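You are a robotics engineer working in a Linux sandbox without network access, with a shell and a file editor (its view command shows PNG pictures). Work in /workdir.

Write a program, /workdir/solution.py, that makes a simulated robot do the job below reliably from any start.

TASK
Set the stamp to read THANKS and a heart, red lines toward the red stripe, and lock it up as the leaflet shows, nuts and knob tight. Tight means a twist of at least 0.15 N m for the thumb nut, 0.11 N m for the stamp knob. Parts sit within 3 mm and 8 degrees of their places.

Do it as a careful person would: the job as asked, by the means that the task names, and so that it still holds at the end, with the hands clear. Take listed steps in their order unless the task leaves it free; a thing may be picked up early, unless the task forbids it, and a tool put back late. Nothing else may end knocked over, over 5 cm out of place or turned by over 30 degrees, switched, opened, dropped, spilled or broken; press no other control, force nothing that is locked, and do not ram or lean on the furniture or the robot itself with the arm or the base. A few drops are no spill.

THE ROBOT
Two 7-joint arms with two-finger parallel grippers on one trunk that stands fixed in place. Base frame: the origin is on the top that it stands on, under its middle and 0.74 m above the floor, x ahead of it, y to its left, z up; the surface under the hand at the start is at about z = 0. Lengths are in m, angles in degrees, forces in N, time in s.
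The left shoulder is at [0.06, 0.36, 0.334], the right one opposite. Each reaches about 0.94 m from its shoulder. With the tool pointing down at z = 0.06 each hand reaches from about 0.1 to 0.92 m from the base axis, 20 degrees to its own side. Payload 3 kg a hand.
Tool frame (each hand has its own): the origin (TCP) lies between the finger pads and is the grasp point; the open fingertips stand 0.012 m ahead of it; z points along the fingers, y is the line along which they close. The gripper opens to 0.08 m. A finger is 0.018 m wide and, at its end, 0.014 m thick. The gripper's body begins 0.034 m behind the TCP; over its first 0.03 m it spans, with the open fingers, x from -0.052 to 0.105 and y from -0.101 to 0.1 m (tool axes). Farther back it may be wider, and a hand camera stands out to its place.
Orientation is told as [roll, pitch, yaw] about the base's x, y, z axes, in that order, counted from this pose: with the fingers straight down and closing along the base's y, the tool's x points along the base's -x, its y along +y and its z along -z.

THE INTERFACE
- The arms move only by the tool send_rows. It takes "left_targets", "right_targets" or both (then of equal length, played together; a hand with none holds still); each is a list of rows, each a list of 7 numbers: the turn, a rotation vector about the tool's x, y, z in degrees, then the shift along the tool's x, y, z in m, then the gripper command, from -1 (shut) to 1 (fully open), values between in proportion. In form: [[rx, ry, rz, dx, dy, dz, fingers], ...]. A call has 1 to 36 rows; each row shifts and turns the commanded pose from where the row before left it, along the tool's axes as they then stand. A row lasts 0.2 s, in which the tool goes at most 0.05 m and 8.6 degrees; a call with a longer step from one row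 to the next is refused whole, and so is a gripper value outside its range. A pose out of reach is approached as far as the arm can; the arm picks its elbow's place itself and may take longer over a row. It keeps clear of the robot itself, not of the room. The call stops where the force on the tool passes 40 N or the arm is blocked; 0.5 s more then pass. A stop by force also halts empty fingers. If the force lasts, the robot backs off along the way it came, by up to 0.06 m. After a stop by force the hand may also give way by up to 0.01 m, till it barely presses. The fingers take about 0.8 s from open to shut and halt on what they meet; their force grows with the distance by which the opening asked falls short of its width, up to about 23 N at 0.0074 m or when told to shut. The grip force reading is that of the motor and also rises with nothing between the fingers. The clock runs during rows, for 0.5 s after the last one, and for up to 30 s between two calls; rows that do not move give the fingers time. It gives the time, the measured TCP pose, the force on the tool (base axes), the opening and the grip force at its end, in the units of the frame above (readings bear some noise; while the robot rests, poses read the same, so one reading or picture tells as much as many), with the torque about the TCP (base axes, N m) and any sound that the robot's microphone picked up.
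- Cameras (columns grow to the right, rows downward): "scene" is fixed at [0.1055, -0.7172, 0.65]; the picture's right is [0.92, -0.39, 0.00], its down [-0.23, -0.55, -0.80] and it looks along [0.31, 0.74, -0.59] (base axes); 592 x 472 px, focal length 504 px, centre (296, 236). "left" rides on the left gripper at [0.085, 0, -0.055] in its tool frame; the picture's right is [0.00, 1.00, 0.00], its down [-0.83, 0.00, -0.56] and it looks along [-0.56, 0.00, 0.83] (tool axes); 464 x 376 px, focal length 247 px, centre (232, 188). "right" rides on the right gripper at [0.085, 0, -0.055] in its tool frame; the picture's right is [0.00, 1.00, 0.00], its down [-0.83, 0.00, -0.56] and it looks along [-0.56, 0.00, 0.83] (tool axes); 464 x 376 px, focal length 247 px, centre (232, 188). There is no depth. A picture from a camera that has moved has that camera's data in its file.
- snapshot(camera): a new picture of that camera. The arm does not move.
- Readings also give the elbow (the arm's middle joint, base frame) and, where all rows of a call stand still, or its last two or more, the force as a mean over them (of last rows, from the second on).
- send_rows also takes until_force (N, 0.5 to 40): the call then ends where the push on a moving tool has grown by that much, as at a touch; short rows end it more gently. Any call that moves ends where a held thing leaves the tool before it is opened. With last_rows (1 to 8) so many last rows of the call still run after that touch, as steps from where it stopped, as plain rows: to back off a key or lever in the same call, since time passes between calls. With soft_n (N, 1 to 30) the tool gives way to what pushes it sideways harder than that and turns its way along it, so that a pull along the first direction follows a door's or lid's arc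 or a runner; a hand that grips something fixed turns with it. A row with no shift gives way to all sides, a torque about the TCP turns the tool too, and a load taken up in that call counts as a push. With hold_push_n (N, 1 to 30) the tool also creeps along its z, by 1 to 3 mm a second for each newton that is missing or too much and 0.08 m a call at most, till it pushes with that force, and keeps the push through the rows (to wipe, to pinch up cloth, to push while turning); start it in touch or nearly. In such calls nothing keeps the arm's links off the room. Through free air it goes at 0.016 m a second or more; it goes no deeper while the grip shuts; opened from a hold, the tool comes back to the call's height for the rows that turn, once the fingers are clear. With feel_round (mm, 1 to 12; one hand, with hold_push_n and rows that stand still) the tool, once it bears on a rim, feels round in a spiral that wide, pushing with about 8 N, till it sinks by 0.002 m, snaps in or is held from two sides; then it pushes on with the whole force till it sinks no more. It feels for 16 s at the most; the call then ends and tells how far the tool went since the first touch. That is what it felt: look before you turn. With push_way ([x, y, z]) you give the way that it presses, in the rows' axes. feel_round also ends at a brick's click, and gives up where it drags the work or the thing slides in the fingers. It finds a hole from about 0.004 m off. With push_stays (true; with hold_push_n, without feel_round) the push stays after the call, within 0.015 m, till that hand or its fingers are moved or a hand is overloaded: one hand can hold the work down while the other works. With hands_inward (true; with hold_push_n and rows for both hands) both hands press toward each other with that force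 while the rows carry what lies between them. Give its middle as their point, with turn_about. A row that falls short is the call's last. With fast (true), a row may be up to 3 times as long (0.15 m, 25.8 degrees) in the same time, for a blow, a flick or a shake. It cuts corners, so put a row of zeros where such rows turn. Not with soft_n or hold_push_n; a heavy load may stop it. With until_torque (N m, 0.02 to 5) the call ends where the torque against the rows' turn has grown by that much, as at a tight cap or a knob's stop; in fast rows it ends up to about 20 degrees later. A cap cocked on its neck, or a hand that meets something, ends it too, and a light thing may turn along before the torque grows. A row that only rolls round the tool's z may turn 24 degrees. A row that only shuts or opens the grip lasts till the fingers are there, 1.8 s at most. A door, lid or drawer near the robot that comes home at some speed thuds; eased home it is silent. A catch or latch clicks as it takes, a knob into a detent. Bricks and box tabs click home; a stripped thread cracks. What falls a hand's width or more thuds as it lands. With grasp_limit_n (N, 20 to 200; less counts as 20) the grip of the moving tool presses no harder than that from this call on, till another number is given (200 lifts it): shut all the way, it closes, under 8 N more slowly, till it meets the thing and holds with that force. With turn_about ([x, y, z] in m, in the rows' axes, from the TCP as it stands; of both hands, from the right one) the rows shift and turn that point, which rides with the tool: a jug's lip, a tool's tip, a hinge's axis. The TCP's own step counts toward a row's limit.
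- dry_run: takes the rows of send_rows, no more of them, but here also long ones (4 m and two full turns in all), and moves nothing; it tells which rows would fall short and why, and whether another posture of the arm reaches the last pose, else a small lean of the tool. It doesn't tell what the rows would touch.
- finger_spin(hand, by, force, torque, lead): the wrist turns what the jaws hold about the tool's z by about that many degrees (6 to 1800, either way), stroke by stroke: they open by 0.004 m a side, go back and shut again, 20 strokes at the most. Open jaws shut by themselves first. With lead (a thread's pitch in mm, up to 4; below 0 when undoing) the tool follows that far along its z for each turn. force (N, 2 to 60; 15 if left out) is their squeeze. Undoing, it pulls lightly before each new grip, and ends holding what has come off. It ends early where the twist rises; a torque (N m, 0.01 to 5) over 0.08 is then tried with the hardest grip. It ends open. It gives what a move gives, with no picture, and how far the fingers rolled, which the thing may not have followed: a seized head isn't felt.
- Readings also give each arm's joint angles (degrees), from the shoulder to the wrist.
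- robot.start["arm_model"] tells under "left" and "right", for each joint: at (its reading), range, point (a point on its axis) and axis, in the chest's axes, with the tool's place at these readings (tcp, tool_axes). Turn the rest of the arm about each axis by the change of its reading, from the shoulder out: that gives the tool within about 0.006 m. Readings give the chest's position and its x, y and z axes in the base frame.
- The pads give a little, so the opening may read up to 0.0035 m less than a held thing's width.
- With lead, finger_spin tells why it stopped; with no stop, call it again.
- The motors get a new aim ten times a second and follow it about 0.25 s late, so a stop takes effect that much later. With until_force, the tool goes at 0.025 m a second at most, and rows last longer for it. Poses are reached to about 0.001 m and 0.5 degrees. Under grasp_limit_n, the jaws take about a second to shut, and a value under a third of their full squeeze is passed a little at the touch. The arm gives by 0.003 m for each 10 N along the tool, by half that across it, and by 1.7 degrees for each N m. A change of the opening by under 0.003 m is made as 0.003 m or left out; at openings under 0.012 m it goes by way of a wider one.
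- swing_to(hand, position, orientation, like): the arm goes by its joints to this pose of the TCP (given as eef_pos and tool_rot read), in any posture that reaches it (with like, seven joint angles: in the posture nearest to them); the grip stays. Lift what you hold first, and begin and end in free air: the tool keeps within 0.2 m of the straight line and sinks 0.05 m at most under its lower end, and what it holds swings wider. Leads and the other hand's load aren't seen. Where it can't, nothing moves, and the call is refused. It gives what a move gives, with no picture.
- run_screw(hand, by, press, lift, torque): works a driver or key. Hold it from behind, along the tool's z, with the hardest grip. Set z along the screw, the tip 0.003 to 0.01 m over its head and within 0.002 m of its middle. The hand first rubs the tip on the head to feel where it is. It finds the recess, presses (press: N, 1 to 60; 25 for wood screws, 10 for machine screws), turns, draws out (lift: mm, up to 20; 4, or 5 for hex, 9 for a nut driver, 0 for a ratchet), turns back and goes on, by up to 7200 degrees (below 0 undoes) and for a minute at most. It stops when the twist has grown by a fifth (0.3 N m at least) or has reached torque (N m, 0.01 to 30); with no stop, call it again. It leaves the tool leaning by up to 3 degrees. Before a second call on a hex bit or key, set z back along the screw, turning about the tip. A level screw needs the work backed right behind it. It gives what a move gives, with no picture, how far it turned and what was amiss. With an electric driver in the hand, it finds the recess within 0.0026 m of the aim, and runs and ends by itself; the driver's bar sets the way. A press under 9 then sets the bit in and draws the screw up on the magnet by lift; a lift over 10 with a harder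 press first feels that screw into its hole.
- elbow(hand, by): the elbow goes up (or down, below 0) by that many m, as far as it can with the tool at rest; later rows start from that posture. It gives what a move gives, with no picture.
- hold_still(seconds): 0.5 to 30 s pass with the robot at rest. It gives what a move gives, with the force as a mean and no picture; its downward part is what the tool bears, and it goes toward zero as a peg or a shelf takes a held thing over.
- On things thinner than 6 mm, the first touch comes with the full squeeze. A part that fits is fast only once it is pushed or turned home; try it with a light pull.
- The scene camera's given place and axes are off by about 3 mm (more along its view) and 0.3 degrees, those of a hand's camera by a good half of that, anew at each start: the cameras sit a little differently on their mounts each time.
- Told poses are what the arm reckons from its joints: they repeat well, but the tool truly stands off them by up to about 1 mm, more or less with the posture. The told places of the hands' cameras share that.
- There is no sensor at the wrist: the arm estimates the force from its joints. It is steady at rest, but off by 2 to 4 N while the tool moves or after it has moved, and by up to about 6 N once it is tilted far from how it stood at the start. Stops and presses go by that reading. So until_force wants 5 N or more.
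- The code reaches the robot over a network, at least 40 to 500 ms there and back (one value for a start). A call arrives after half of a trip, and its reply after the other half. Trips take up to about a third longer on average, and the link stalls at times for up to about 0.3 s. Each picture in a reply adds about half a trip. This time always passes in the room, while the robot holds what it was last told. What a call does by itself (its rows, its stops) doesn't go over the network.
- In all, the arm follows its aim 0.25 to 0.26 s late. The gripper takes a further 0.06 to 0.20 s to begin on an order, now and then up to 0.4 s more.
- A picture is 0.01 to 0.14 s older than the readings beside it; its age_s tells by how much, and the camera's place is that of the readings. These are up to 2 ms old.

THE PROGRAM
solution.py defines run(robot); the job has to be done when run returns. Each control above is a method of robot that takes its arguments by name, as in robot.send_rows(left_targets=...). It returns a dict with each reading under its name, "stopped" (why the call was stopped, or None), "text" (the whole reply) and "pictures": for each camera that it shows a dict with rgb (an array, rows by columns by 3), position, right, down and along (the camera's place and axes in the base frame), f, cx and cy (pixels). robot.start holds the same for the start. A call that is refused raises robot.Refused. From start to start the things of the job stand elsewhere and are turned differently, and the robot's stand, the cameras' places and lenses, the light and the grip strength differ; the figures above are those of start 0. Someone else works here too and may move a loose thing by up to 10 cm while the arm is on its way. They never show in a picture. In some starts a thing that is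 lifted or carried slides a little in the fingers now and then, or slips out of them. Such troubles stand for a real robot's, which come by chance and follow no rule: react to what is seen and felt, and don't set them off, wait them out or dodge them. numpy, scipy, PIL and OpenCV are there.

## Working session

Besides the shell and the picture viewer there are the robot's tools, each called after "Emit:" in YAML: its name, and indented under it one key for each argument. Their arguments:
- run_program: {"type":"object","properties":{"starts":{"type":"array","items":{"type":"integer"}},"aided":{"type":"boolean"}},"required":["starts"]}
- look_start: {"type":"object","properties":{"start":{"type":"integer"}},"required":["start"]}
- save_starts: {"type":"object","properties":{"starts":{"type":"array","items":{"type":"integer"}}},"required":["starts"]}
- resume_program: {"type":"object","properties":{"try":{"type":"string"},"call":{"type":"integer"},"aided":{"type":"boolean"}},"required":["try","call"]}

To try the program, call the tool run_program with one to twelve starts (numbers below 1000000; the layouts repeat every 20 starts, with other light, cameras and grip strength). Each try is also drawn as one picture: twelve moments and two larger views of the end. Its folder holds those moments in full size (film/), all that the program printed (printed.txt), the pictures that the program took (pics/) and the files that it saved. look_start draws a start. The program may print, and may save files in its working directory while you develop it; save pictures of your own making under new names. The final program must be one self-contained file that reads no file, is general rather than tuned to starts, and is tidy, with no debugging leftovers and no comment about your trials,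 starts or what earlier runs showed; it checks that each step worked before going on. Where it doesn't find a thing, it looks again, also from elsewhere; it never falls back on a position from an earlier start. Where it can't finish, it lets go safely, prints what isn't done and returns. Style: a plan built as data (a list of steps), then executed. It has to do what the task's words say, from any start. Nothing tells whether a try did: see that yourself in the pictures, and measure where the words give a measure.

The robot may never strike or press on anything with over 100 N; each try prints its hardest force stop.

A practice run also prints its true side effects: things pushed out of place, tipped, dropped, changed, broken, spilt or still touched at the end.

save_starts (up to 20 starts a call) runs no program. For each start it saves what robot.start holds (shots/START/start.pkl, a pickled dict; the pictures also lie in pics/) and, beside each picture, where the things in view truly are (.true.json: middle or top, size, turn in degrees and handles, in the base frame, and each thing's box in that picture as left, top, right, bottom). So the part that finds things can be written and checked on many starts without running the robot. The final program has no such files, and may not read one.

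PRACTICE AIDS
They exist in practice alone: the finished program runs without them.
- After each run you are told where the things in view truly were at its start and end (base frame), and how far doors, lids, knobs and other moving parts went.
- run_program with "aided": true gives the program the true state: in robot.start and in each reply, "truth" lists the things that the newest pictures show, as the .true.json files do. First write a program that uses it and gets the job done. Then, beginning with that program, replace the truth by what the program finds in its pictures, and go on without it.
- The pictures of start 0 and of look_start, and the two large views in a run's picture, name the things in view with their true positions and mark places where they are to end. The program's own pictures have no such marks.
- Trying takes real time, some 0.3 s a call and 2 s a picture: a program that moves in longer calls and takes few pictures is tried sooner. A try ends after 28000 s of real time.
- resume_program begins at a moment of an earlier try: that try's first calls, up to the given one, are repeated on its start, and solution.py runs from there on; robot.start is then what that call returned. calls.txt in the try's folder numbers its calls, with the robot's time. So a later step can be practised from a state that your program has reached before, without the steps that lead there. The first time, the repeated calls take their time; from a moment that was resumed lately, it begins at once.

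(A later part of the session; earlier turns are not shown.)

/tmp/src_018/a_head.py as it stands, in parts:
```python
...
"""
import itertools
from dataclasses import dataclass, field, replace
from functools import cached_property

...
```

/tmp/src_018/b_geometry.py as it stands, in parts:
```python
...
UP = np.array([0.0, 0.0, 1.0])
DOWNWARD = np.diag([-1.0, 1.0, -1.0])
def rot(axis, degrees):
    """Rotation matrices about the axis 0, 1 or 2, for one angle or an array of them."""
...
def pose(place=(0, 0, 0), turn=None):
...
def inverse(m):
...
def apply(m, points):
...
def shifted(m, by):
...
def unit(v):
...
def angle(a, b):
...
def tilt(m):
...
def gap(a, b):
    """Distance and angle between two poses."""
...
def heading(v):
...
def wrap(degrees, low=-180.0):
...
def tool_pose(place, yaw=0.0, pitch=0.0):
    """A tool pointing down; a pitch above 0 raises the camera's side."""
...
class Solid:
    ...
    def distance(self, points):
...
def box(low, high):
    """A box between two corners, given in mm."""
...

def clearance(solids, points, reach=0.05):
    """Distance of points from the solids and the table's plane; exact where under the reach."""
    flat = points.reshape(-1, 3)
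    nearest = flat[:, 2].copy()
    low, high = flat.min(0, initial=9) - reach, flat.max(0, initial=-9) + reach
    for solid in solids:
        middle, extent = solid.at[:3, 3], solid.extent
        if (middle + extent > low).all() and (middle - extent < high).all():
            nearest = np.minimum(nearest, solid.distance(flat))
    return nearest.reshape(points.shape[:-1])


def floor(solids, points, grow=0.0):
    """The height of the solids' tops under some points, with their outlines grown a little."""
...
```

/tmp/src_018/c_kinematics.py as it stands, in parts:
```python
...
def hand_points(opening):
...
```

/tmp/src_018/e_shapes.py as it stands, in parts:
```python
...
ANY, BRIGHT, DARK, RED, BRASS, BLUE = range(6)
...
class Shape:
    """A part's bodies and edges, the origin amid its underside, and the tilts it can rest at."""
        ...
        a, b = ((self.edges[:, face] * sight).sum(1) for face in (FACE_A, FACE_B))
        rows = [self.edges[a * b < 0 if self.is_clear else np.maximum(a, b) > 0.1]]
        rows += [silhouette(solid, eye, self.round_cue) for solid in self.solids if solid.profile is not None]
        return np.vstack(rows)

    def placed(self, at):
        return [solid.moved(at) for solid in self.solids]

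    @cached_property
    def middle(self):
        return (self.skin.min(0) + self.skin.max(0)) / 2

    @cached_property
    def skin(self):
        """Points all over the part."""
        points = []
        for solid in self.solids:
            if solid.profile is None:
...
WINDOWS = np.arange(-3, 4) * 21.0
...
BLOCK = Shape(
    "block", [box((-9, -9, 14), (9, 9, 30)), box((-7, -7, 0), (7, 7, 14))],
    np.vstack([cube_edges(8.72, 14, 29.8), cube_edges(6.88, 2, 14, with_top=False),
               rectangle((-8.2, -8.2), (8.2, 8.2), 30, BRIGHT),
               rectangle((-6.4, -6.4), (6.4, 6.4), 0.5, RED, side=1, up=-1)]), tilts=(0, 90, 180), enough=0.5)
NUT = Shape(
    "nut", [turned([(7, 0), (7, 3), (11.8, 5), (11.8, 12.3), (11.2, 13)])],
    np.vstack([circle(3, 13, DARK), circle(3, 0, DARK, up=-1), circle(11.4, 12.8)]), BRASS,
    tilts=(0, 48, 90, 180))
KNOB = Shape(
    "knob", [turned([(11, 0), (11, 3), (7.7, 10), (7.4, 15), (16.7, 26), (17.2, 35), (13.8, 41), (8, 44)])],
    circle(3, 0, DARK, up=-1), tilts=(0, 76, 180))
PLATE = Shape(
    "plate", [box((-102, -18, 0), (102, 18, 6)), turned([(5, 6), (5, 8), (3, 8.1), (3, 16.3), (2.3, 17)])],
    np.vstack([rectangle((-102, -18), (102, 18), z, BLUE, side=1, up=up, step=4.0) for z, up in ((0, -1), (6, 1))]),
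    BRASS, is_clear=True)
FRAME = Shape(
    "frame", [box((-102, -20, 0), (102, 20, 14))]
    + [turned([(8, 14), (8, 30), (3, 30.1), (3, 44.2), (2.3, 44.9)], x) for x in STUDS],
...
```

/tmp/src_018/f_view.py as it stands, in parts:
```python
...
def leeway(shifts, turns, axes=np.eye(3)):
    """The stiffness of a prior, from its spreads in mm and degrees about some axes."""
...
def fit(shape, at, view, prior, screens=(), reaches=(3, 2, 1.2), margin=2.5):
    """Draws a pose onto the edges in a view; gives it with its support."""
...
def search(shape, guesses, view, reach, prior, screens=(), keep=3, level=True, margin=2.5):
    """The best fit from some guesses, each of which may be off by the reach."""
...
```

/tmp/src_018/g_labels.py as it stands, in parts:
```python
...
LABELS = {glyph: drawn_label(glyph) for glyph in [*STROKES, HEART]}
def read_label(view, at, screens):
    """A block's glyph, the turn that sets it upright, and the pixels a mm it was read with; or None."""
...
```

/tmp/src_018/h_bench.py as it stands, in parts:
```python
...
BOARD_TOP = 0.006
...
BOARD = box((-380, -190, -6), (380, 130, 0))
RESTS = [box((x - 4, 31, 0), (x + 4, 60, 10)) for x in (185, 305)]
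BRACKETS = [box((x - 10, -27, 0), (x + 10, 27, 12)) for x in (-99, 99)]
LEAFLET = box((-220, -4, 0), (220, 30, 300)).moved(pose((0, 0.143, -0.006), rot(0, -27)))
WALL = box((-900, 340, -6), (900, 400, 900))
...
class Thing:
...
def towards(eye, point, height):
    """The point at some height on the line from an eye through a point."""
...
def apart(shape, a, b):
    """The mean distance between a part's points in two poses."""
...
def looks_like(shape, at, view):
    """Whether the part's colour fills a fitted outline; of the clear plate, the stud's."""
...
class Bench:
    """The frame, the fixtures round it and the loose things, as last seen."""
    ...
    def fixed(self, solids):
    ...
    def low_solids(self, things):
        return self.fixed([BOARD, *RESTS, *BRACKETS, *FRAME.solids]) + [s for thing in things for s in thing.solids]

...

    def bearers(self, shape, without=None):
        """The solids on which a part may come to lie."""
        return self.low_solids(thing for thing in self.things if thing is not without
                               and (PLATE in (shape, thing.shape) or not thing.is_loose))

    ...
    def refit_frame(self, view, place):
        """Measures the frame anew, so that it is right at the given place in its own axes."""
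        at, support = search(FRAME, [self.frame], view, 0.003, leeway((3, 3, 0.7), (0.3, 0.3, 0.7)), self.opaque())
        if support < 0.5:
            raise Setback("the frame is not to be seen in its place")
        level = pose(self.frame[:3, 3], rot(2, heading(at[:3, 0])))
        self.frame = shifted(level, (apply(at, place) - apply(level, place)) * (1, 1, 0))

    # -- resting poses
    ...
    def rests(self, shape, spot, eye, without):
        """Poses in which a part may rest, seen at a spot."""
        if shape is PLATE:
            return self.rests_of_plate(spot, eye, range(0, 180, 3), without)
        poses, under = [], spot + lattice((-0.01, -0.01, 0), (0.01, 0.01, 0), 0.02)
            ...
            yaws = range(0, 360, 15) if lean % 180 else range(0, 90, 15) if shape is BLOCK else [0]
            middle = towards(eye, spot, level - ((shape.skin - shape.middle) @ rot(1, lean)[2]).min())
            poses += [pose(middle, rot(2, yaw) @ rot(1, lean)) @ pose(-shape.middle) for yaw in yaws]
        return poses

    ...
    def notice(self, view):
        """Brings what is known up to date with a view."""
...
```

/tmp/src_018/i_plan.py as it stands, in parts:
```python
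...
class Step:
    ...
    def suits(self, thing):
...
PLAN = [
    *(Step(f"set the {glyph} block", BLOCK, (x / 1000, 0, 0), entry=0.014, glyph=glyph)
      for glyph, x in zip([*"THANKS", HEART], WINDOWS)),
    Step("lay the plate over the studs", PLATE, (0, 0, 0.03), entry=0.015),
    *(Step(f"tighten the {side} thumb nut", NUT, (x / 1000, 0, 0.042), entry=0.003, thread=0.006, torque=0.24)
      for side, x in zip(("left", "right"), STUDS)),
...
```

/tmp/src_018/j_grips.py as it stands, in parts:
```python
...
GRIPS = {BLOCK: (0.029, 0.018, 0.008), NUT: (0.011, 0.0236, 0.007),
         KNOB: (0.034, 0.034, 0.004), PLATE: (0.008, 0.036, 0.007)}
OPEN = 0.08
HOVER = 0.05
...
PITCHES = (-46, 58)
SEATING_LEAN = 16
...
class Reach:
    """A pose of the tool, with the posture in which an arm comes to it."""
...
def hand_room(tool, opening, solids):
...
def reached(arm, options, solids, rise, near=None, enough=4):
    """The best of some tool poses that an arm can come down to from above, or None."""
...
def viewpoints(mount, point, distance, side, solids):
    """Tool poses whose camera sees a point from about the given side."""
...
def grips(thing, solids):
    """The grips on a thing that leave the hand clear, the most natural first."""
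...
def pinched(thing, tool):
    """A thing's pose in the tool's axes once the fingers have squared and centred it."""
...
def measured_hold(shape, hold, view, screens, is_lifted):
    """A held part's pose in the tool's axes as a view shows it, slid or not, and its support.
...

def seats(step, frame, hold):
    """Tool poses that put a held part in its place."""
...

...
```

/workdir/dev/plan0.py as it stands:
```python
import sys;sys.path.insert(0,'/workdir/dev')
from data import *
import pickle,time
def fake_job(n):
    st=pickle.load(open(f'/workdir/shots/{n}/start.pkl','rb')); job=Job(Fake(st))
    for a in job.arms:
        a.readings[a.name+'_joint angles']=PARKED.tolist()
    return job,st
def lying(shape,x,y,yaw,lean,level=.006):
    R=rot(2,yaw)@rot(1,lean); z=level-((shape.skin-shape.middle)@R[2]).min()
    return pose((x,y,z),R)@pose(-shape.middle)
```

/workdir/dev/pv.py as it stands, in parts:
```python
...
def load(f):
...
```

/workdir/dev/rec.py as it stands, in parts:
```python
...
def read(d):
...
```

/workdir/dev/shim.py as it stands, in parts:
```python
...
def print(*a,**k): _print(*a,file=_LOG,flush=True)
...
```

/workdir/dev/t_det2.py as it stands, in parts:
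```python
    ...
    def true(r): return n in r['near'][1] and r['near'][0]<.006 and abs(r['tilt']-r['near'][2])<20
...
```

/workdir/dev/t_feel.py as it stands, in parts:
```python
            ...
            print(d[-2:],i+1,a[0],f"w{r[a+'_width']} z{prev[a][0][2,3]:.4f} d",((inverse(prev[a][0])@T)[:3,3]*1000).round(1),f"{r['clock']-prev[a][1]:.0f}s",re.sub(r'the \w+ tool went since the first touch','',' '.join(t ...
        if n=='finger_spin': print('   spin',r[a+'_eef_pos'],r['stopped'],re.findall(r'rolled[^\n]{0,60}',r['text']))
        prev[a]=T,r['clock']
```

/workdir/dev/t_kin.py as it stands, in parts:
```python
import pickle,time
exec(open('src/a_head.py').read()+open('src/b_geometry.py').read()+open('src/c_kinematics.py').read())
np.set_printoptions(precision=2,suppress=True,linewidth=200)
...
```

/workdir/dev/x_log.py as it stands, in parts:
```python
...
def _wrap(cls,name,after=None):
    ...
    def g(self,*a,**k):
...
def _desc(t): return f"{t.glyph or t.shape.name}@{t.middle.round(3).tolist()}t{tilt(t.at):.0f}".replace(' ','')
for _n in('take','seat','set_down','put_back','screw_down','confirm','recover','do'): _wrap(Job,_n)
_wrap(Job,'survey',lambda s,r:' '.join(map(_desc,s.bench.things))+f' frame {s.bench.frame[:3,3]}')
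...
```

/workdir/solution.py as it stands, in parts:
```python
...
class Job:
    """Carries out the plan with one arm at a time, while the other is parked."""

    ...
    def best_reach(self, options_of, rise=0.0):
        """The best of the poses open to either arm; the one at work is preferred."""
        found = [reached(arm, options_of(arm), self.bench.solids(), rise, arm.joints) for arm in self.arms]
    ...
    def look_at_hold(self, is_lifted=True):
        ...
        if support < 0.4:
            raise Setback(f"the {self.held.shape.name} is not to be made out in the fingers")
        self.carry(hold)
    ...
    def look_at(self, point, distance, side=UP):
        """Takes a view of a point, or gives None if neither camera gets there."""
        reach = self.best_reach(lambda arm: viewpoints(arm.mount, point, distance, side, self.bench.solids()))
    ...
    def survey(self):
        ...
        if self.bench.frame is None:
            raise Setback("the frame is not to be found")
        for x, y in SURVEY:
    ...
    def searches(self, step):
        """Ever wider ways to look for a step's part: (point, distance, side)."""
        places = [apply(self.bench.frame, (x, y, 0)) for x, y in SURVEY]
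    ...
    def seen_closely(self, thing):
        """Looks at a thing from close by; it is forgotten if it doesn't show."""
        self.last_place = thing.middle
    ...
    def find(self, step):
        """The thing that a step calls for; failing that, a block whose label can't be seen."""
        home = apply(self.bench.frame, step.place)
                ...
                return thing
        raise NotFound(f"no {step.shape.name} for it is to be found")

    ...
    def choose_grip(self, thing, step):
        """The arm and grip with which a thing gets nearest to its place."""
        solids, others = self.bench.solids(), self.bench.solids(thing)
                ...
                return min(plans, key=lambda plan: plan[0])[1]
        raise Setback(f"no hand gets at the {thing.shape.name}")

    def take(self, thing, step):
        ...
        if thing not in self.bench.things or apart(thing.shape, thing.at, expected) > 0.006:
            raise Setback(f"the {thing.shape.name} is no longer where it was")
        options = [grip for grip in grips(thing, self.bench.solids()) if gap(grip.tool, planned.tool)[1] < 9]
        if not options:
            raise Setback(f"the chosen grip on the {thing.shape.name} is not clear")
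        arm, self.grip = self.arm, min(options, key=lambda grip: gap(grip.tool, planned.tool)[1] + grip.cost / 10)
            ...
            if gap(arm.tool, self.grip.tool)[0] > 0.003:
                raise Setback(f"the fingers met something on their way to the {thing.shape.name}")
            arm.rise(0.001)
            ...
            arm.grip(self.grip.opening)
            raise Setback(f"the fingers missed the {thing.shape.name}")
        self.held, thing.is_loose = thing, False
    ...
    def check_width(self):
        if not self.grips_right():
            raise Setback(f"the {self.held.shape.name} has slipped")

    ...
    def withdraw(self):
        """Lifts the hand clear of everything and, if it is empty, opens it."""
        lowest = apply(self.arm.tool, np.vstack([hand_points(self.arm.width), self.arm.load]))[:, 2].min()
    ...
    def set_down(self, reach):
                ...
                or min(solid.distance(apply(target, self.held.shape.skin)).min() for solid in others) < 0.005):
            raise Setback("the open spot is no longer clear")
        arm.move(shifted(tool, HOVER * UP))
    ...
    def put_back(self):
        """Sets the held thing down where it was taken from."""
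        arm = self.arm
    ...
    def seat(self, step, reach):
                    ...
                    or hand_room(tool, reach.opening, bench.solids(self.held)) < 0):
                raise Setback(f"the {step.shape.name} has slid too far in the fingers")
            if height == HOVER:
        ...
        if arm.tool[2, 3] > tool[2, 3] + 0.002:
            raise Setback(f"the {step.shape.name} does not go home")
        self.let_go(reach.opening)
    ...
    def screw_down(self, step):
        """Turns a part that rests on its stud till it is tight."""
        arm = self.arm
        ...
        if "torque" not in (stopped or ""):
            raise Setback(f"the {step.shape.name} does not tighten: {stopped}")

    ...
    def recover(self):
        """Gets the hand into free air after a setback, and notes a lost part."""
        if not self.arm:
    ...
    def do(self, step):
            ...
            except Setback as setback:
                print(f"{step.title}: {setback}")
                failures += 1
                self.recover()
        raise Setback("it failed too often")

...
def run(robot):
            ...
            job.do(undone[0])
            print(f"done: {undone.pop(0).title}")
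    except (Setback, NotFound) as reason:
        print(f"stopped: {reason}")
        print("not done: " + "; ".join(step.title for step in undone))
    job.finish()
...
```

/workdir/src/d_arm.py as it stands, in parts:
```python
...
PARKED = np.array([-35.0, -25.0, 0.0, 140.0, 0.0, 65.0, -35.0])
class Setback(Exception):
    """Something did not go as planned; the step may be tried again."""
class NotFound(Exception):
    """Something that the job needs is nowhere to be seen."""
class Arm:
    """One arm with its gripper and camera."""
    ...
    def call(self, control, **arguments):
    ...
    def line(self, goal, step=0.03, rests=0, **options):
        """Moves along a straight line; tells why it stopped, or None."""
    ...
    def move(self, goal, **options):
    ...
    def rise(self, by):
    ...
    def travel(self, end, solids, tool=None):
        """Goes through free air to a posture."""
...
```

View /workdir/v.png

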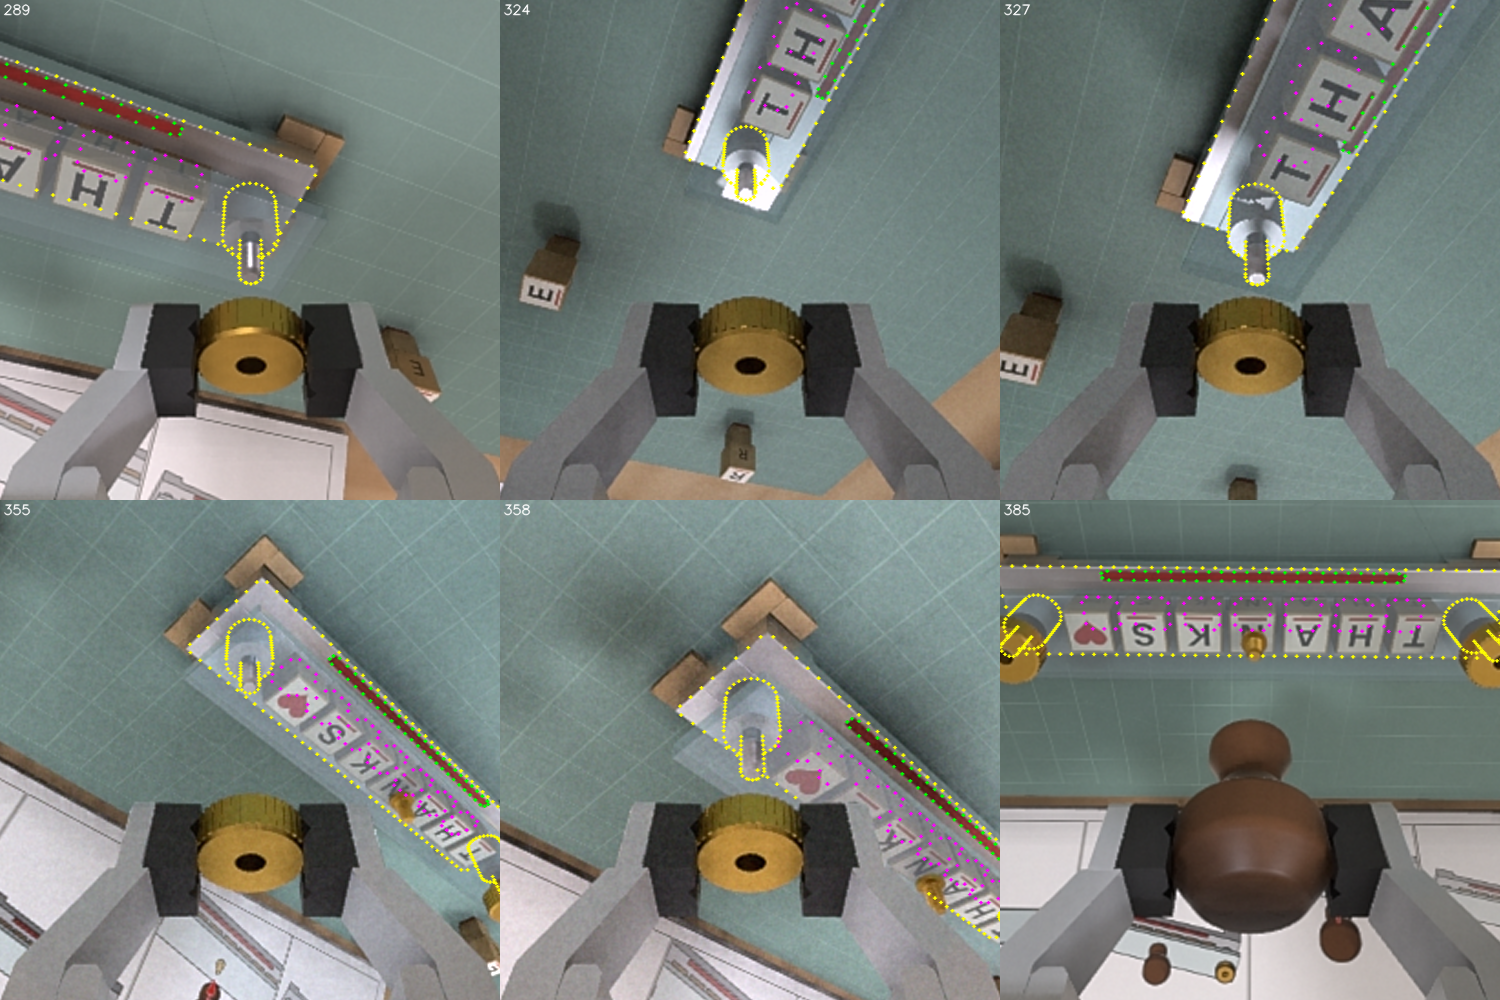

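```bash
cd /workdir && python3 - <<'E'
p='src/a_head.py'; s=open(p).read()
s=s.replace("from functools import cached_property","from functools import cache, cached_property, partial")
open(p,'w').write(s)

p='src/e_shapes.py'; s=open(p).read()
s=s.replace('''FRAME = Shape(
''','''KNOB_STUD = Shape("stud", PLATE.solids[1:], round_cue=BRASS)
FRAME = Shape(
''')
s=s.replace('''    @cached_property
    def middle(self):''','''    def resting(self, spot, lean, bearing):
        """The pose in which the part rests, tilted toward a bearing, with its middle over a spot."""
        turn = rot(2, bearing) @ rot(1, lean)
        return pose(spot - ((self.skin - self.middle) @ turn[2]).min() * UP, turn) @ pose(-self.middle)

    @cached_property
    def middle(self):''')
open(p,'w').write(s)

p='src/h_bench.py'; s=open(p).read()
s=s.replace('''LEAFLET = box(''','''BARS = ([box((-102, y - 6.25, 0), (102, y + 6.25, 14)) for y in (-13.75, 13.75)]
        + [box((a + 7.5, -8, 0), (b - 7.5, 8, 14)) for a, b in zip([-109.5, *WINDOWS], [*WINDOWS, 109.5])])
LEAFLET = box(''')
s=s.replace("self.fixed([BOARD, *RESTS, *BRACKETS, *FRAME.solids]) + [s for","self.fixed([BOARD, *RESTS, *BRACKETS, *BARS, *FRAME.solids[1:]]) + [s for")
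s=s.replace('''        if support < 0.5:
            raise Setback("the frame is not to be seen in its place")
        level = pose(self.frame[:3, 3], rot(2, heading(at[:3, 0])))
        self.frame = shifted(level, (apply(at, place) - apply(level, place)) * (1, 1, 0))
''','''        if support < 0.3:
            raise Setback("the frame is not to be seen in its place")
        level = pose(self.frame[:3, 3], rot(2, heading(at[:3, 0])))
        self.frame = shifted(level, (apply(at, place) - apply(level, place)) * (1, 1, 0))

    def stud_offset(self, view):
        """How far the stud of the plate, which has some play, stands off the frame's middle."""
        expected = self.frame @ pose((0, 0, 0.03))
        at, support = search(KNOB_STUD, [expected], view, 0.002, leeway((1, 1, 0.05), 0.01))
        offset = (at - expected)[:3, 3] * (1, 1, 0)
        return offset if support > 0.5 and np.linalg.norm(offset) < 0.0025 else np.zeros(3)
''')
s=s.replace('''            middle = towards(eye, spot, level - ((shape.skin - shape.middle) @ rot(1, lean)[2]).min())
            poses += [pose(middle, rot(2, yaw) @ rot(1, lean)) @ pose(-shape.middle) for yaw in yaws]
''','''            middle = towards(eye, spot, apply(shape.resting(level * UP, lean, 0), shape.middle)[2])
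            poses += [shape.resting(np.r_[middle[:2], level], lean, yaw) for yaw in yaws]
''')
open(p,'w').write(s)

p='src/j_grips.py'; s=open(p).read()
a=s.index("def seats")
s=s[:a]+'''def seats(step, frame, hold, opening):
    """Tool poses that put a held part in its place."""
    turns = {BLOCK: [0], PLATE: [0, 180]}.get(step.shape, range(0, 360, 30))
    tools = [frame @ pose(step.place, rot(2, turn)) @ inverse(hold) for turn in turns]
    lean = angle(tools[0][:3, 2], -UP)
    opening = min(opening, GRIPS[step.shape][1] + 0.007)
    return [Reach(lean / 8, tool, opening, is_seat=True) for tool in tools if lean < SEATING_LEAN]


def free_spots(bench, thing):
    """Some open spots on the board near a thing, with their costs."""
    grid = np.array(list(itertools.product(range(-330, 331, 20), range(-150, 91, 20), [0]))) / 1000
    spots = apply(bench.frame, grid)
    room = np.min([solid.distance(spots + 0.008 * UP) for solid in bench.obstacles(thing)], axis=0)
    far = np.linalg.norm((spots - thing.middle)[:, :2], axis=1)
    costs = 3 * far + 40 * np.maximum(0, 0.08 - room) + 10 * np.maximum(0, np.abs(spots[:, 1]) - 0.28)
    chosen = []
    for index in np.argsort(costs):
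        if all(np.linalg.norm(spots[index] - other) > 0.07 for other, _ in chosen) and len(chosen) < 8:
            chosen.append((spots[index], costs[index]))
    return chosen


def free_places(bench, thing, lean, spots):
    """Poses in which a thing would rest on the board, clear of all else, with their costs."""
    places, board, obstacles = [], bench.fixed([BOARD]), bench.obstacles(thing)
    for (spot, cost), bearing in itertools.product(spots, range(0, 360, 30)):
        at = thing.shape.resting(spot, lean, bearing)
        outline = apply(at, thing.shape.skin[::3])
        if clearance(obstacles, outline, 0.03, table=False).min() > 0.02 and floor(board, outline).min() > 0:
            places.append((at, cost))
    return places


def set_downs(shape, lean, places, hold, opening):
    """Tool poses that set a held part down in one of some poses with the given tilt."""
    axis, pointer = DOWNWARD @ hold[:3, 2], 2 if lean else 0
    if abs(axis[1]) > 0.7:
        pitches = [0] if lean == 90 else []
    else:
        pitches = {wrap(side * lean - np.degrees(np.arctan2(axis[0], axis[2]))) for side in (-1, 1)}
    options = []
    for pitch in pitches:
        tool = tool_pose((0, 0, 0), 0, pitch)
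        held = tool @ hold
        foot = np.r_[apply(held, shape.middle)[:2], apply(held, shape.skin)[:, 2].min()]
        if not PITCHES[0] < pitch < PITCHES[1] or apply(tool, hand_points(opening))[:, 2].min() < foot[2]:
            continue
        for at, cost in places:
            spot = np.r_[apply(at, shape.middle)[:2], BOARD_TOP + 0.001]
            turn = rot(2, heading(at[:3, pointer]) - heading(held[:3, pointer]))
            options.append(Reach(cost + abs(pitch) / 12, pose(spot, turn) @ shifted(tool, -foot), opening))
    return options


def transfers(arms, thing, destination, others):
    """The grips from which an arm can bring a thing to a destination; the cost is that of both ends."""
    solids = others + thing.solids
    for grip in grips(thing, solids):
        targets = destination(pinched(thing, grip.tool), grip.opening)
        for arm in arms if targets else []:
            take = reached(arm, [grip], solids, HOVER, arm.joints)
            give = take and reached(arm, targets, others, HOVER, take.posture, enough=3)
            if give:
                yield replace(take, cost=take.cost + give.cost)


def destinations(arms, bench, thing, step):
    """Where a thing may go, the best first; each is a function from its hold to tool poses.

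    A thing that can't go to its place is stood up on an open spot; if that can't be done at once,
    it is laid down where a hand can get at it better.
    """
    shape, spots, others = thing.shape, free_spots(bench, thing), bench.solids(thing)

    def can_be_raised(at, lean):
        spot = [(np.r_[apply(at, shape.middle)[:2], BOARD_TOP], 0)]
        ways = (partial(set_downs, shape, less, free_places(bench, thing, less, spot)) for less in shape.tilts if less < lean)
        return any(any(transfers(arms, Thing(shape, at), way, others)) for way in ways)

    @cache
    def places(lean):
        every = free_places(bench, thing, lean, spots)
        return list(itertools.islice((place for place in every if can_be_raised(place[0], lean)), 10)) if lean else every

    def to_board(lean, hold, opening):
        return set_downs(shape, lean, places(lean), hold, opening)

    def to_place(hold, opening):
        is_known = step.suits(thing) and (thing.sharpness or not step.glyph)
        return seats(step, bench.frame, hold, opening) if is_known else []

    return [to_place] + [partial(to_board, lean) for lean in shape.tilts if lean < 180]
'''
open(p,'w').write(s)

p='src/b_geometry.py'; s=open(p).read()
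s=s.replace('''def clearance(solids, points, reach=0.05):''','''def clearance(solids, points, reach=0.05, table=True):''')
s=s.replace("nearest = flat[:, 2].copy()","nearest = flat[:, 2].copy() if table else np.full(len(flat), reach)")
open(p,'w').write(s)
p='src/h_bench.py'; s=open(p).read()
s=s.replace('''    def bearers(self''','''    def obstacles(self, without):
        """The solids that stand on the board and round it."""
        return [solid for solid in self.solids(without) if solid.at[2, 3] > BOARD_TOP]

    def bearers(self''')
open(p,'w').write(s)
E
cat > src/k_job.py <<'E'


# ---------------------------------------------------------------- doing the job

FAR, CLOSE = 0.26, 0.16
FIRST_LOOKS = [(0.33, 0.0), (0.3, 0.15), (0.3, -0.15), (0.3, 0.3), (0.3, -0.3), (0.38, 0.07), (0.38, -0.07)]
# Where the camera is aimed, in the frame's axes: over the board, and then all round it.
SURVEY = [(0, -0.13), (-0.19, -0.13), (-0.38, -0.13), (-0.38, 0.05), (-0.19, 0.05),
          (0, 0.05), (0.19, 0.05), (0.38, 0.05), (0.38, -0.13), (0.19, -0.13)]
WIDER_SURVEY = list(itertools.product((-0.57, -0.45, -0.28, -0.1, 0.1, 0.28, 0.45, 0.57), (-0.22, -0.04, 0.13)))
ATTEMPTS = 16


class Job:
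    """Carries out the plan with one arm at a time, while the other is parked."""

    def __init__(self, robot):
        readings = dict(robot.start)
        self.arms = [Arm(robot, name, readings) for name in ("left", "right")]
        self.arms[0].other, self.arms[1].other = self.arms[::-1]
        self.bench = Bench()
        self.arm = self.held = self.hold = self.grip = self.last_place = None
        self.destinations = []

    # -- moving and looking

    def park(self):
        if self.arm:
            self.arm.travel(PARKED, self.bench.solids())
            self.arm = None

    def go(self, reach, rise=0.0):
        if self.arm is not reach.arm:
            self.park()
            self.arm = reach.arm
        self.arm.travel(reach.posture, self.bench.solids(self.held), shifted(reach.tool, rise * UP))

    def best_reach(self, options_of, rise=0.0):
        """The best of the poses open to either arm; the one at work is preferred."""
        found = [reached(arm, options_of(arm), self.bench.solids(), rise, arm.joints) for arm in self.arms]
        return min(filter(None, found), key=lambda reach: reach.cost + 1.5 * (reach.arm is not self.arm), default=None)

    def look(self):
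        view = self.look_at_hold() if self.held else self.arm.look()
        self.bench.notice(view)
        return view

    def look_at_hold(self, is_lifted=True):
        view = self.arm.look()
        self.check_width()
        hold, support = measured_hold(self.held.shape, self.hold, view, self.bench.screens(self.held), is_lifted)
        if support < 0.4:
            raise Setback(f"the {self.held.shape.name} is not to be made out in the fingers")
        self.carry(hold)
        return view

    def look_at(self, point, distance, side=UP):
        """Takes a view of a point, or gives None if neither camera gets there."""
        for _ in range(2):
            reach = self.best_reach(lambda arm: viewpoints(arm.mount, point, distance, side, self.bench.solids()))
            if reach is None:
                return None
            try:
                self.go(reach)
                return self.look()
            except Setback as setback:
                print(f"looking round: {setback}")

    def survey(self):
        for self.arm in self.arms:
            self.arm.grip(OPEN)
            self.arm.rise(max(0.0, 0.33 - self.arm.tool[2, 3]))
            self.park()
        for x, y in FIRST_LOOKS:
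            if self.bench.frame is None:
                self.look_at(np.array([x, y, 0.0]), 0.3)
        if self.bench.frame is None:
            raise NotFound("the frame is not to be found")
        for x, y in SURVEY:
            self.look_at(apply(self.bench.frame, (x, y, 0)), FAR)

    # -- finding parts

    def unread_blocks(self):
        return [thing for thing in self.bench.things if thing.shape is BLOCK and thing.is_loose and not thing.sharpness]

    def read_glyphs(self):
        return {thing.glyph for thing in self.bench.things if thing.shape is BLOCK and thing.sharpness}

    def searches(self, step):
        """Ever wider ways to look for a step's part: (point, distance, side)."""
        places = [apply(self.bench.frame, (x, y, 0)) for x, y in SURVEY]
        if self.last_place is not None:
            places = [self.last_place] + sorted(places, key=lambda place: np.linalg.norm(place - self.last_place))
        places += [apply(self.bench.frame, (x, y, 0)) for x, y in WIDER_SURVEY]
        tried = []
        for place in places:
            while step.glyph and (blocks := [block for block in self.unread_blocks() if block not in tried]):
                tried.append(blocks[0])
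                yield blocks[0].middle, CLOSE, unit(blocks[0].at[:3, 2] + 1.05 * UP)
            if step.glyph and self.unread_blocks() and len(self.unread_blocks()) + len(self.read_glyphs()) >= len(LABELS):
                return
            yield place, FAR, UP

    def seen_closely(self, thing):
        """Looks at a thing from close by; it is forgotten if it doesn't show."""
        self.last_place = thing.middle
        view = self.look_at(thing.middle, CLOSE) or self.look_at(thing.middle, FAR)
        if thing in self.bench.things and thing.last_view is not view:
            self.bench.things.remove(thing)
        return thing in self.bench.things

    def find(self, step):
        """The thing that a step calls for; failing that, a block whose label can't be seen."""
        home = apply(self.bench.frame, step.place)
        for way in itertools.chain(self.searches(step), [None]):
            for _ in range(4):
                things = [thing for thing in self.bench.things if thing.is_loose and step.suits(thing)]
                thing = min(things, key=lambda thing: np.linalg.norm(thing.middle - home), default=None)
                if thing and self.seen_closely(thing) and step.suits(thing):
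                    return thing
            if way:
                self.look_at(*way)
        for thing in self.unread_blocks() if step.glyph else []:
            if self.seen_closely(thing) and thing in self.unread_blocks():
                return thing
        raise NotFound(f"no {step.shape.name} for it is to be found")

    # -- taking

    def choose_grip(self, thing, step):
        """The arm and grip with which a thing gets nearest to its place."""
        self.destinations = destinations(self.arms, self.bench, thing, step)
        for destination in self.destinations:
            ways = list(itertools.islice(transfers(self.arms, thing, destination, self.bench.solids(thing)), 10))
            if ways:
                return min(ways, key=lambda way: way.cost + 0.5 * (way.arm is not self.arm) + way.arm.random.uniform(0, 0.3))
        raise Setback(f"no hand gets at the {thing.shape.name}")

    def take(self, thing, step):
        planned, expected = self.choose_grip(thing, step), thing.at
        self.go(planned, HOVER)
        self.look()
        if thing not in self.bench.things or apart(thing.shape, thing.at, expected) > 0.006:
            raise Setback(f"the {thing.shape.name} is no longer where it was")
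        options = [grip for grip in grips(thing, self.bench.solids()) if gap(grip.tool, planned.tool)[1] < 9]
        if not options:
            raise Setback(f"the chosen grip on the {thing.shape.name} is not clear")
        arm, self.grip = self.arm, min(options, key=lambda grip: gap(grip.tool, planned.tool)[1] + grip.cost / 10)
        arm.opening = self.grip.opening
        arm.move(shifted(self.grip.tool, HOVER * UP), rests=3)
        arm.move(shifted(self.grip.tool, 0.035 * UP), step=0.008)
        if arm.line(self.grip.tool, step=0.003, rests=1, until_force=8):
            if gap(arm.tool, self.grip.tool)[0] > 0.003:
                raise Setback(f"the fingers met something on their way to the {thing.shape.name}")
            arm.rise(0.001)
        arm.grip(0.0)
        if not self.grips_right():
            arm.grip(self.grip.opening)
            raise Setback(f"the fingers missed the {thing.shape.name}")
        self.held, thing.is_loose = thing, False
        self.carry(pinched(thing, arm.tool))
        self.look_at_hold(is_lifted=False)
        arm.move(shifted(arm.aim, HOVER * UP), step=0.006)

    def grips_right(self):
        return -0.0045 < self.arm.width - self.grip.width < 0.0025

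    def check_width(self):
        if not self.grips_right():
            raise Setback(f"the {self.held.shape.name} has slipped")

    def carry(self, hold):
        self.hold, self.held.at = hold, self.arm.tool @ hold
        self.arm.load = apply(hold, self.held.shape.skin)

    # -- putting

    def let_go(self, opening):
        thing = self.held
        thing.at, thing.doubt, thing.is_loose = self.arm.tool @ self.hold, 0.003, True
        self.held, self.arm.load, self.last_place = None, np.zeros((0, 3)), thing.middle
        self.arm.grip(opening)

    def withdraw(self):
        """Lifts the hand clear of everything and, if it is empty, opens it."""
        lowest = apply(self.arm.tool, np.vstack([hand_points(self.arm.width), self.arm.load]))[:, 2].min()
        tops = floor(self.bench.low_solids(t for t in self.bench.things if t is not self.held),
                     self.arm.tool[None, :3, 3], 0.01)
        self.arm.move(shifted(self.arm.aim, max(0.0, max(0.07, tops[0] + 0.025) - lowest) * UP), step=0.008)
        if not self.held:
            self.arm.grip(OPEN)

    def deliver(self, step, may_seat):
        """Takes the held thing to its place or, failing that, to an open spot; tells if it is in place."""
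        self.look()
        solids = self.bench.solids(self.held)
        for destination in self.destinations[0 if may_seat else 1:]:
            reach = reached(self.arm, destination(self.hold, self.grip.opening), solids, HOVER, self.arm.joints)
            if reach:
                self.seat(step, reach) if reach.is_seat else self.set_down(reach)
                return reach.is_seat
        self.put_back()
        return False

    def set_down(self, reach):
        arm, target = self.arm, reach.tool @ self.hold
        self.go(reach, HOVER)
        self.look()
        tool, outline = target @ inverse(self.hold), apply(target, self.held.shape.skin)
        if (hand_room(tool, reach.opening, self.bench.solids(self.held)) < 0
                or clearance(self.bench.obstacles(self.held), outline, table=False).min() < 0.005):
            raise Setback("the open spot is no longer clear")
        arm.move(shifted(tool, HOVER * UP))
        arm.move(shifted(tool, 0.008 * UP), step=0.006, until_force=10)
        if arm.line(shifted(tool, -0.001 * UP), step=0.001, rests=1, until_force=5):
            arm.rise(0.0006)
        self.let_go(reach.opening)
        self.withdraw()

    def put_back(self):
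        """Sets the held thing down where it was taken from."""
        arm = self.arm
        reach = reached(arm, [replace(self.grip, opening=arm.width)], self.bench.solids(self.held), HOVER, arm.joints)
        if reach:
            self.go(reach, HOVER)
        arm.line(shifted(arm.aim, (self.grip.tool[2, 3] - arm.aim[2, 3]) * UP), step=0.002, until_force=6)
        self.let_go(self.grip.opening)
        self.withdraw()

    def seat(self, step, reach):
        """Lowers the held part into its window or onto its studs, and lets go of it there."""
        arm, bench, tool = self.arm, self.bench, reach.tool
        place = inverse(bench.frame) @ tool @ self.hold
        self.go(reach, HOVER)
        for height in (HOVER, step.entry + 0.012):
            arm.move(shifted(tool, height * UP), step=0.008, rests=1)
            view = self.look()
            bench.refit_frame(view, step.place)
            if step.shape is KNOB:
                bench.frame = shifted(bench.frame, bench.stud_offset(view))
            tool = bench.frame @ place @ inverse(self.hold)
            if (angle(tool[:3, 2], -UP) > SEATING_LEAN + 5
                    or hand_room(tool, reach.opening, bench.solids(self.held)) < 0):
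                raise Setback(f"the {step.shape.name} has slid too far in the fingers")
            if height == HOVER:
                arm.move(shifted(tool, height * UP))
        arm.move(shifted(tool, (step.entry + 0.004) * UP), step=0.004, rests=1)
        arm.line(shifted(tool, -0.001 * UP), step=0.001, rests=1, until_force=6)
        is_high = arm.tool[2, 3] > tool[2, 3] + (0.001 if step.thread else 0.003)
        if is_high or step.thread:
            arm.line(arm.aim, rests=2, hold_push_n=6, feel_round=4 if is_high else 2, push_way=(-arm.aim[2, :3]).tolist())
        self.check_width()
        if arm.tool[2, 3] > tool[2, 3] + 0.002:
            raise Setback(f"the {step.shape.name} does not go home")
        self.let_go(reach.opening)

    def screw_down(self, step):
        """Turns a part that rests on its stud till it is tight."""
        height, width, _ = GRIPS[step.shape]
        centre = apply(self.bench.frame, step.place) + max(0.014, height) * UP
        if np.linalg.norm(self.arm.tool[:3, 3] - centre) > 0.015:
            options = [Reach(0, tool_pose(centre, yaw), width + 0.012) for yaw in range(0, 360, 30)]
            reach = self.best_reach(lambda arm: options, HOVER)
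            if reach is None:
                raise Setback(f"no hand gets at the {step.shape.name}")
            self.go(reach, HOVER)
            self.arm.grip(reach.opening)
        arm = self.arm
        arm.move(tool_pose(centre, heading(-arm.aim[:3, 0])), step=0.002, rests=1, until_force=15)
        for _ in range(8):
            stopped = arm.call("finger_spin", hand=arm.name, by=1800, lead=1.0, torque=step.torque)["stopped"]
            arm.aim, arm.opening = arm.tool, arm.width
            if stopped or arm.tool[2, 3] < centre[2] - step.thread - 0.003:
                break
        if "torque" not in (stopped or ""):
            raise Setback(f"the {step.shape.name} does not tighten: {stopped}")

    # -- checking

    def shows_in_place(self, step, view, depths):
        """Whether a view shows a step's part in its place, screwed down by one of the depths."""
        home = self.bench.frame @ pose(step.place)
        near = [thing for thing in self.bench.things if thing.is_loose and thing.shape is step.shape
                and np.linalg.norm(thing.middle - apply(home, step.shape.middle)) < 0.012]
        screens = self.bench.screens(near[0] if near else None)
        for at in (shifted(home, -depth * UP) for depth in depths):
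            seen, support = fit(step.shape, at, view, leeway(0.7, (1, 1, 2)), screens, (5, 3, 2, 1.2))
            is_there = support > 0.45 and apart(step.shape, seen, at) < 0.0025 and looks_like(step.shape, seen, view)
            if is_there and step.glyph:
                reading = read_label(view, seen, screens)
                is_there = reading is not None and reading[0] == step.glyph and reading[1][0, 0] > 0.5
            if is_there:
                self.bench.things = [thing for thing in self.bench.things if thing not in near]
                self.bench.things.append(Thing(step.shape, at, 0.001, step.glyph, sharpness=1.0))
                return True
        return False

    def is_in_place(self, step, depths):
        """Looks at a step's place from where the hand is and, in doubt, from two other sides."""
        if self.shows_in_place(step, self.arm.look(), depths):
            return True
        middle = apply(self.bench.frame, step.place + step.shape.middle)
        for side in ((0.5, -0.3, 1), (-0.5, -0.3, 1)):
            view = self.look_at(middle, CLOSE, unit(self.bench.frame[:3, :3] @ side))
            if view and self.shows_in_place(step, view, depths):
                return True
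        return False

    def may_be_in_place(self, step):
        """Whether the part was last known at its place, so that it may have stayed there."""
        return (self.last_place is not None and not self.held
                and np.linalg.norm((self.last_place - apply(self.bench.frame, step.place))[:2]) < 0.012)

    def secure(self, step):
        """Tightens a part that is in place, checks it by eye, and counts it as fixed."""
        if step.thread:
            self.screw_down(step)
        self.withdraw()
        if not self.is_in_place(step, [step.thread]):
            raise Setback(f"the {step.shape.name} does not sit as it should")
        self.bench.things[-1].is_loose = False

    # -- whole steps

    def recover(self):
        """Gets the hand into free air after a setback, and notes a lost part."""
        if self.held and self.arm.width < self.grip.width / 2:
            self.last_place = self.arm.tool[:3, 3] * (1, 1, 0)
            self.bench.things.remove(self.held)
            self.held, self.arm.load = None, np.zeros((0, 3))
        if self.arm:
            with suppress(Setback):
                self.withdraw()

    def do(self, step):
        self.last_place, failures = None, 0
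        for _ in range(ATTEMPTS):
            try:
                if self.may_be_in_place(step) and self.is_in_place(step, np.linspace(0, step.thread, 3)):
                    return self.secure(step)
                if not self.held:
                    self.take(self.find(step), step)
                    failures = 0
                if failures > 2:
                    self.put_back()
                elif self.deliver(step, may_seat=failures < 2):
                    return self.secure(step)
            except Setback as setback:
                print(f"{step.title}: {setback}")
                failures += 1
                self.recover()
        raise Setback("it failed too often")

    def finish(self):
        """Leaves the hands empty and clear."""
        for _ in range(3):
            try:
                if self.held:
                    self.put_back()
                return self.park()
            except Setback as setback:
                print(f"clearing the hands: {setback}")
                self.recover()


def run(robot):
    job, undone = Job(robot), list(PLAN)
    try:
        job.survey()
        while undone:
            job.do(undone[0])
            print(f"done: {undone.pop(0).title}")
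    except (Setback, NotFound, robot.Refused) as reason:
        print(f"stopped: {reason}")
        print("not done: " + "; ".join(step.title for step in undone))
    job.finish()
E
sed -i 's/^import itertools$/import itertools\nfrom contextlib import suppress/' src/a_head.py
python3 - <<'E'
p='/workdir/dev/x_log.py'; s=open(p).read()
s=s.replace("'confirm','recover','do'): _wrap(Job,_n)","'secure','recover','do'): _wrap(Job,_n)\n_wrap(Job,'shows_in_place',lambda s,r,*a:r)\n_wrap(Bench,'stud_offset',lambda s,r,*a:(r*1000).round(1))")
open(p,'w').write(s)
E
cat > dev/t_plan3.py <<'E'
import sys;sys.path.insert(0,'/workdir/dev')
from plan0 import *
import json
def layout(n):
    T={}
    for c in('scene','left','right'):
        for t in json.load(open(f'/workdir/shots/{n}/pics/000_{c}.true.json'))['things']: T[(t['name'],tuple(t['centre']))]=t
    return list(T.values())
def simulate(job,thing,step):
    """plays the transfers without physics"""
    out=''
    for k in range(6):
        t=time.time()
        try: g=job.choose_grip(thing,step)
        except Setback: return out+' FAIL'
        hold=pinched(thing,g.tool); sol=job.bench.solids(thing)
        for d in job.destinations:
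            r=reached(g.arm,d(hold,g.opening),sol,HOVER,g.posture)
            if r: break
        thing.at=r.tool@hold; out+=f" {g.arm.name[0]}{angle(g.tool[:3,2],-UP):.0f}>{angle(r.tool[:3,2],-UP):.0f}(t{tilt(thing.at):.0f},{time.time()-t:.0f}s)"
        if r.is_seat: return out
        thing.at=shifted(thing.at,-.001*UP)
    return out+' LOOP'
if __name__=='__main__':
  rng=np.random.default_rng(int(sys.argv[1]))
  for n in map(int,sys.argv[3:]):
    job,st=fake_job(n); b=job.bench; L=layout(n); fr=[t for t in L if 'frame' in t['name']]
    if not fr: continue
    b.frame=pose((*fr[0]['centre'][:2],.006),rot(2,-90))
    base=[Thing(BLOCK,BLOCK.resting(np.r_[t['centre'][:2],.006],0,t['yaw'])) for t in L if 'block' in t['name']]
    for kind in sys.argv[2].split(','):
        shape,step={'b':(BLOCK,PLAN[rng.integers(7)]),'n':(NUT,PLAN[8]),'k':(KNOB,PLAN[10])}[kind[0]]
        while True:
            at=shape.resting(apply(b.frame,(rng.uniform(-.35,.35),rng.uniform(-.17,.11),0)),int(kind[1:]),rng.uniform(0,360))
            b.things=list(base if shape is BLOCK else base[:2])
            if clearance(b.obstacles(None),apply(at,shape.skin),table=False).min()>.005: break
        th=Thing(shape,at,glyph=step.glyph,sharpness=1); b.things.append(th); p=apply(inverse(b.frame),th.middle)
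        print(n,kind,p[:2].round(2),simulate(job,th,step),flush=True)
E
export OMP_NUM_THREADS=1; (python3 dev/t_plan3.py 1 b90,b90,b180,k76,n48,n180 0 1 2 > /tmp/a 2>&1 &  python3 dev/t_plan3.py 2 b90,b90,k76,k180,n90 7 8 9 >/tmp/b 2>&1; wait); cat /tmp/a /tmp/b
```

```text
0 b90 [ 0.32 -0.13]  r50>40(t0,0s) l0>0(t0,0s)
0 b90 [-0.13 -0.05]  l0>0(t90,17s) l50>40(t0,1s) l0>0(t0,0s)
0 b180 [ 0.03 -0.16]  FAIL
0 k76 [ 0.03 -0.08]  l30>46(t0,1s) r0>0(t0,1s)
0 n48 [-0.03 -0.13]  r35>13(t0,0s)
0 n180 [-0.21 -0.1 ]  FAIL
2 b90 [ 0.16 -0.02]  l0>0(t90,11s) r50>40(t0,1s) l0>0(t0,0s)
2 b90 [-0.24  0.1 ]  r0>0(t90,31s) l50>40(t0,1s) r0>0(t0,0s)
2 b180 [0.09 0.05]  FAIL
2 k76 [ 0.29 -0.16]  l35>35(t76,3s) l20>56(t0,1s) l0>0(t0,0s)
2 n48 [-0.31  0.01]  l45>3(t0,0s)
2 n180 [ 0.07 -0.1 ]  FAIL
7 b90 [-0.14  0.06]  FAIL
7 b90 [ 0.04 -0.13]  l0>0(t90,10s) r50>40(t0,1s) l0>0(t0,0s)
7 k76 [ 0.13 -0.06]  l20>56(t0,1s) l0>0(t0,1s)
7 k180 [ 0.19 -0.08]  FAIL
7 n90 [ 0.14 -0.14]  l10>32(t48,4s) r40>8(t0,0s)
8 b90 [-0.21  0.08]  l20>20(t90,25s) l50>40(t0,1s) r0>0(t0,0s)
8 b90 [ 0.1  -0.06]  l50>40(t0,1s) r0>0(t0,0s)
8 k76 [0.07 0.07]  l20>56(t0,1s) r0>0(t0,1s)
8 k180 [0.08 0.06]  FAIL
8 n90 [ 0.13 -0.08]  l5>37(t48,4s) r40>8(t0,0s)
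9 b90 [-0.28 -0.16]  l20>20(t90,12s) r35>55(t0,1s) r10>10(t0,0s)
9 b90 [-0.03  0.08]  FAIL
9 k76 [ 0.33 -0.  ]  r20>56(t0,0s) l0>0(t0,0s)
9 k180 [-0.06 -0.12]  FAIL
9 n90 [ 0.07 -0.14]  l10>32(t48,4s) r45>3(t0,0s)
```

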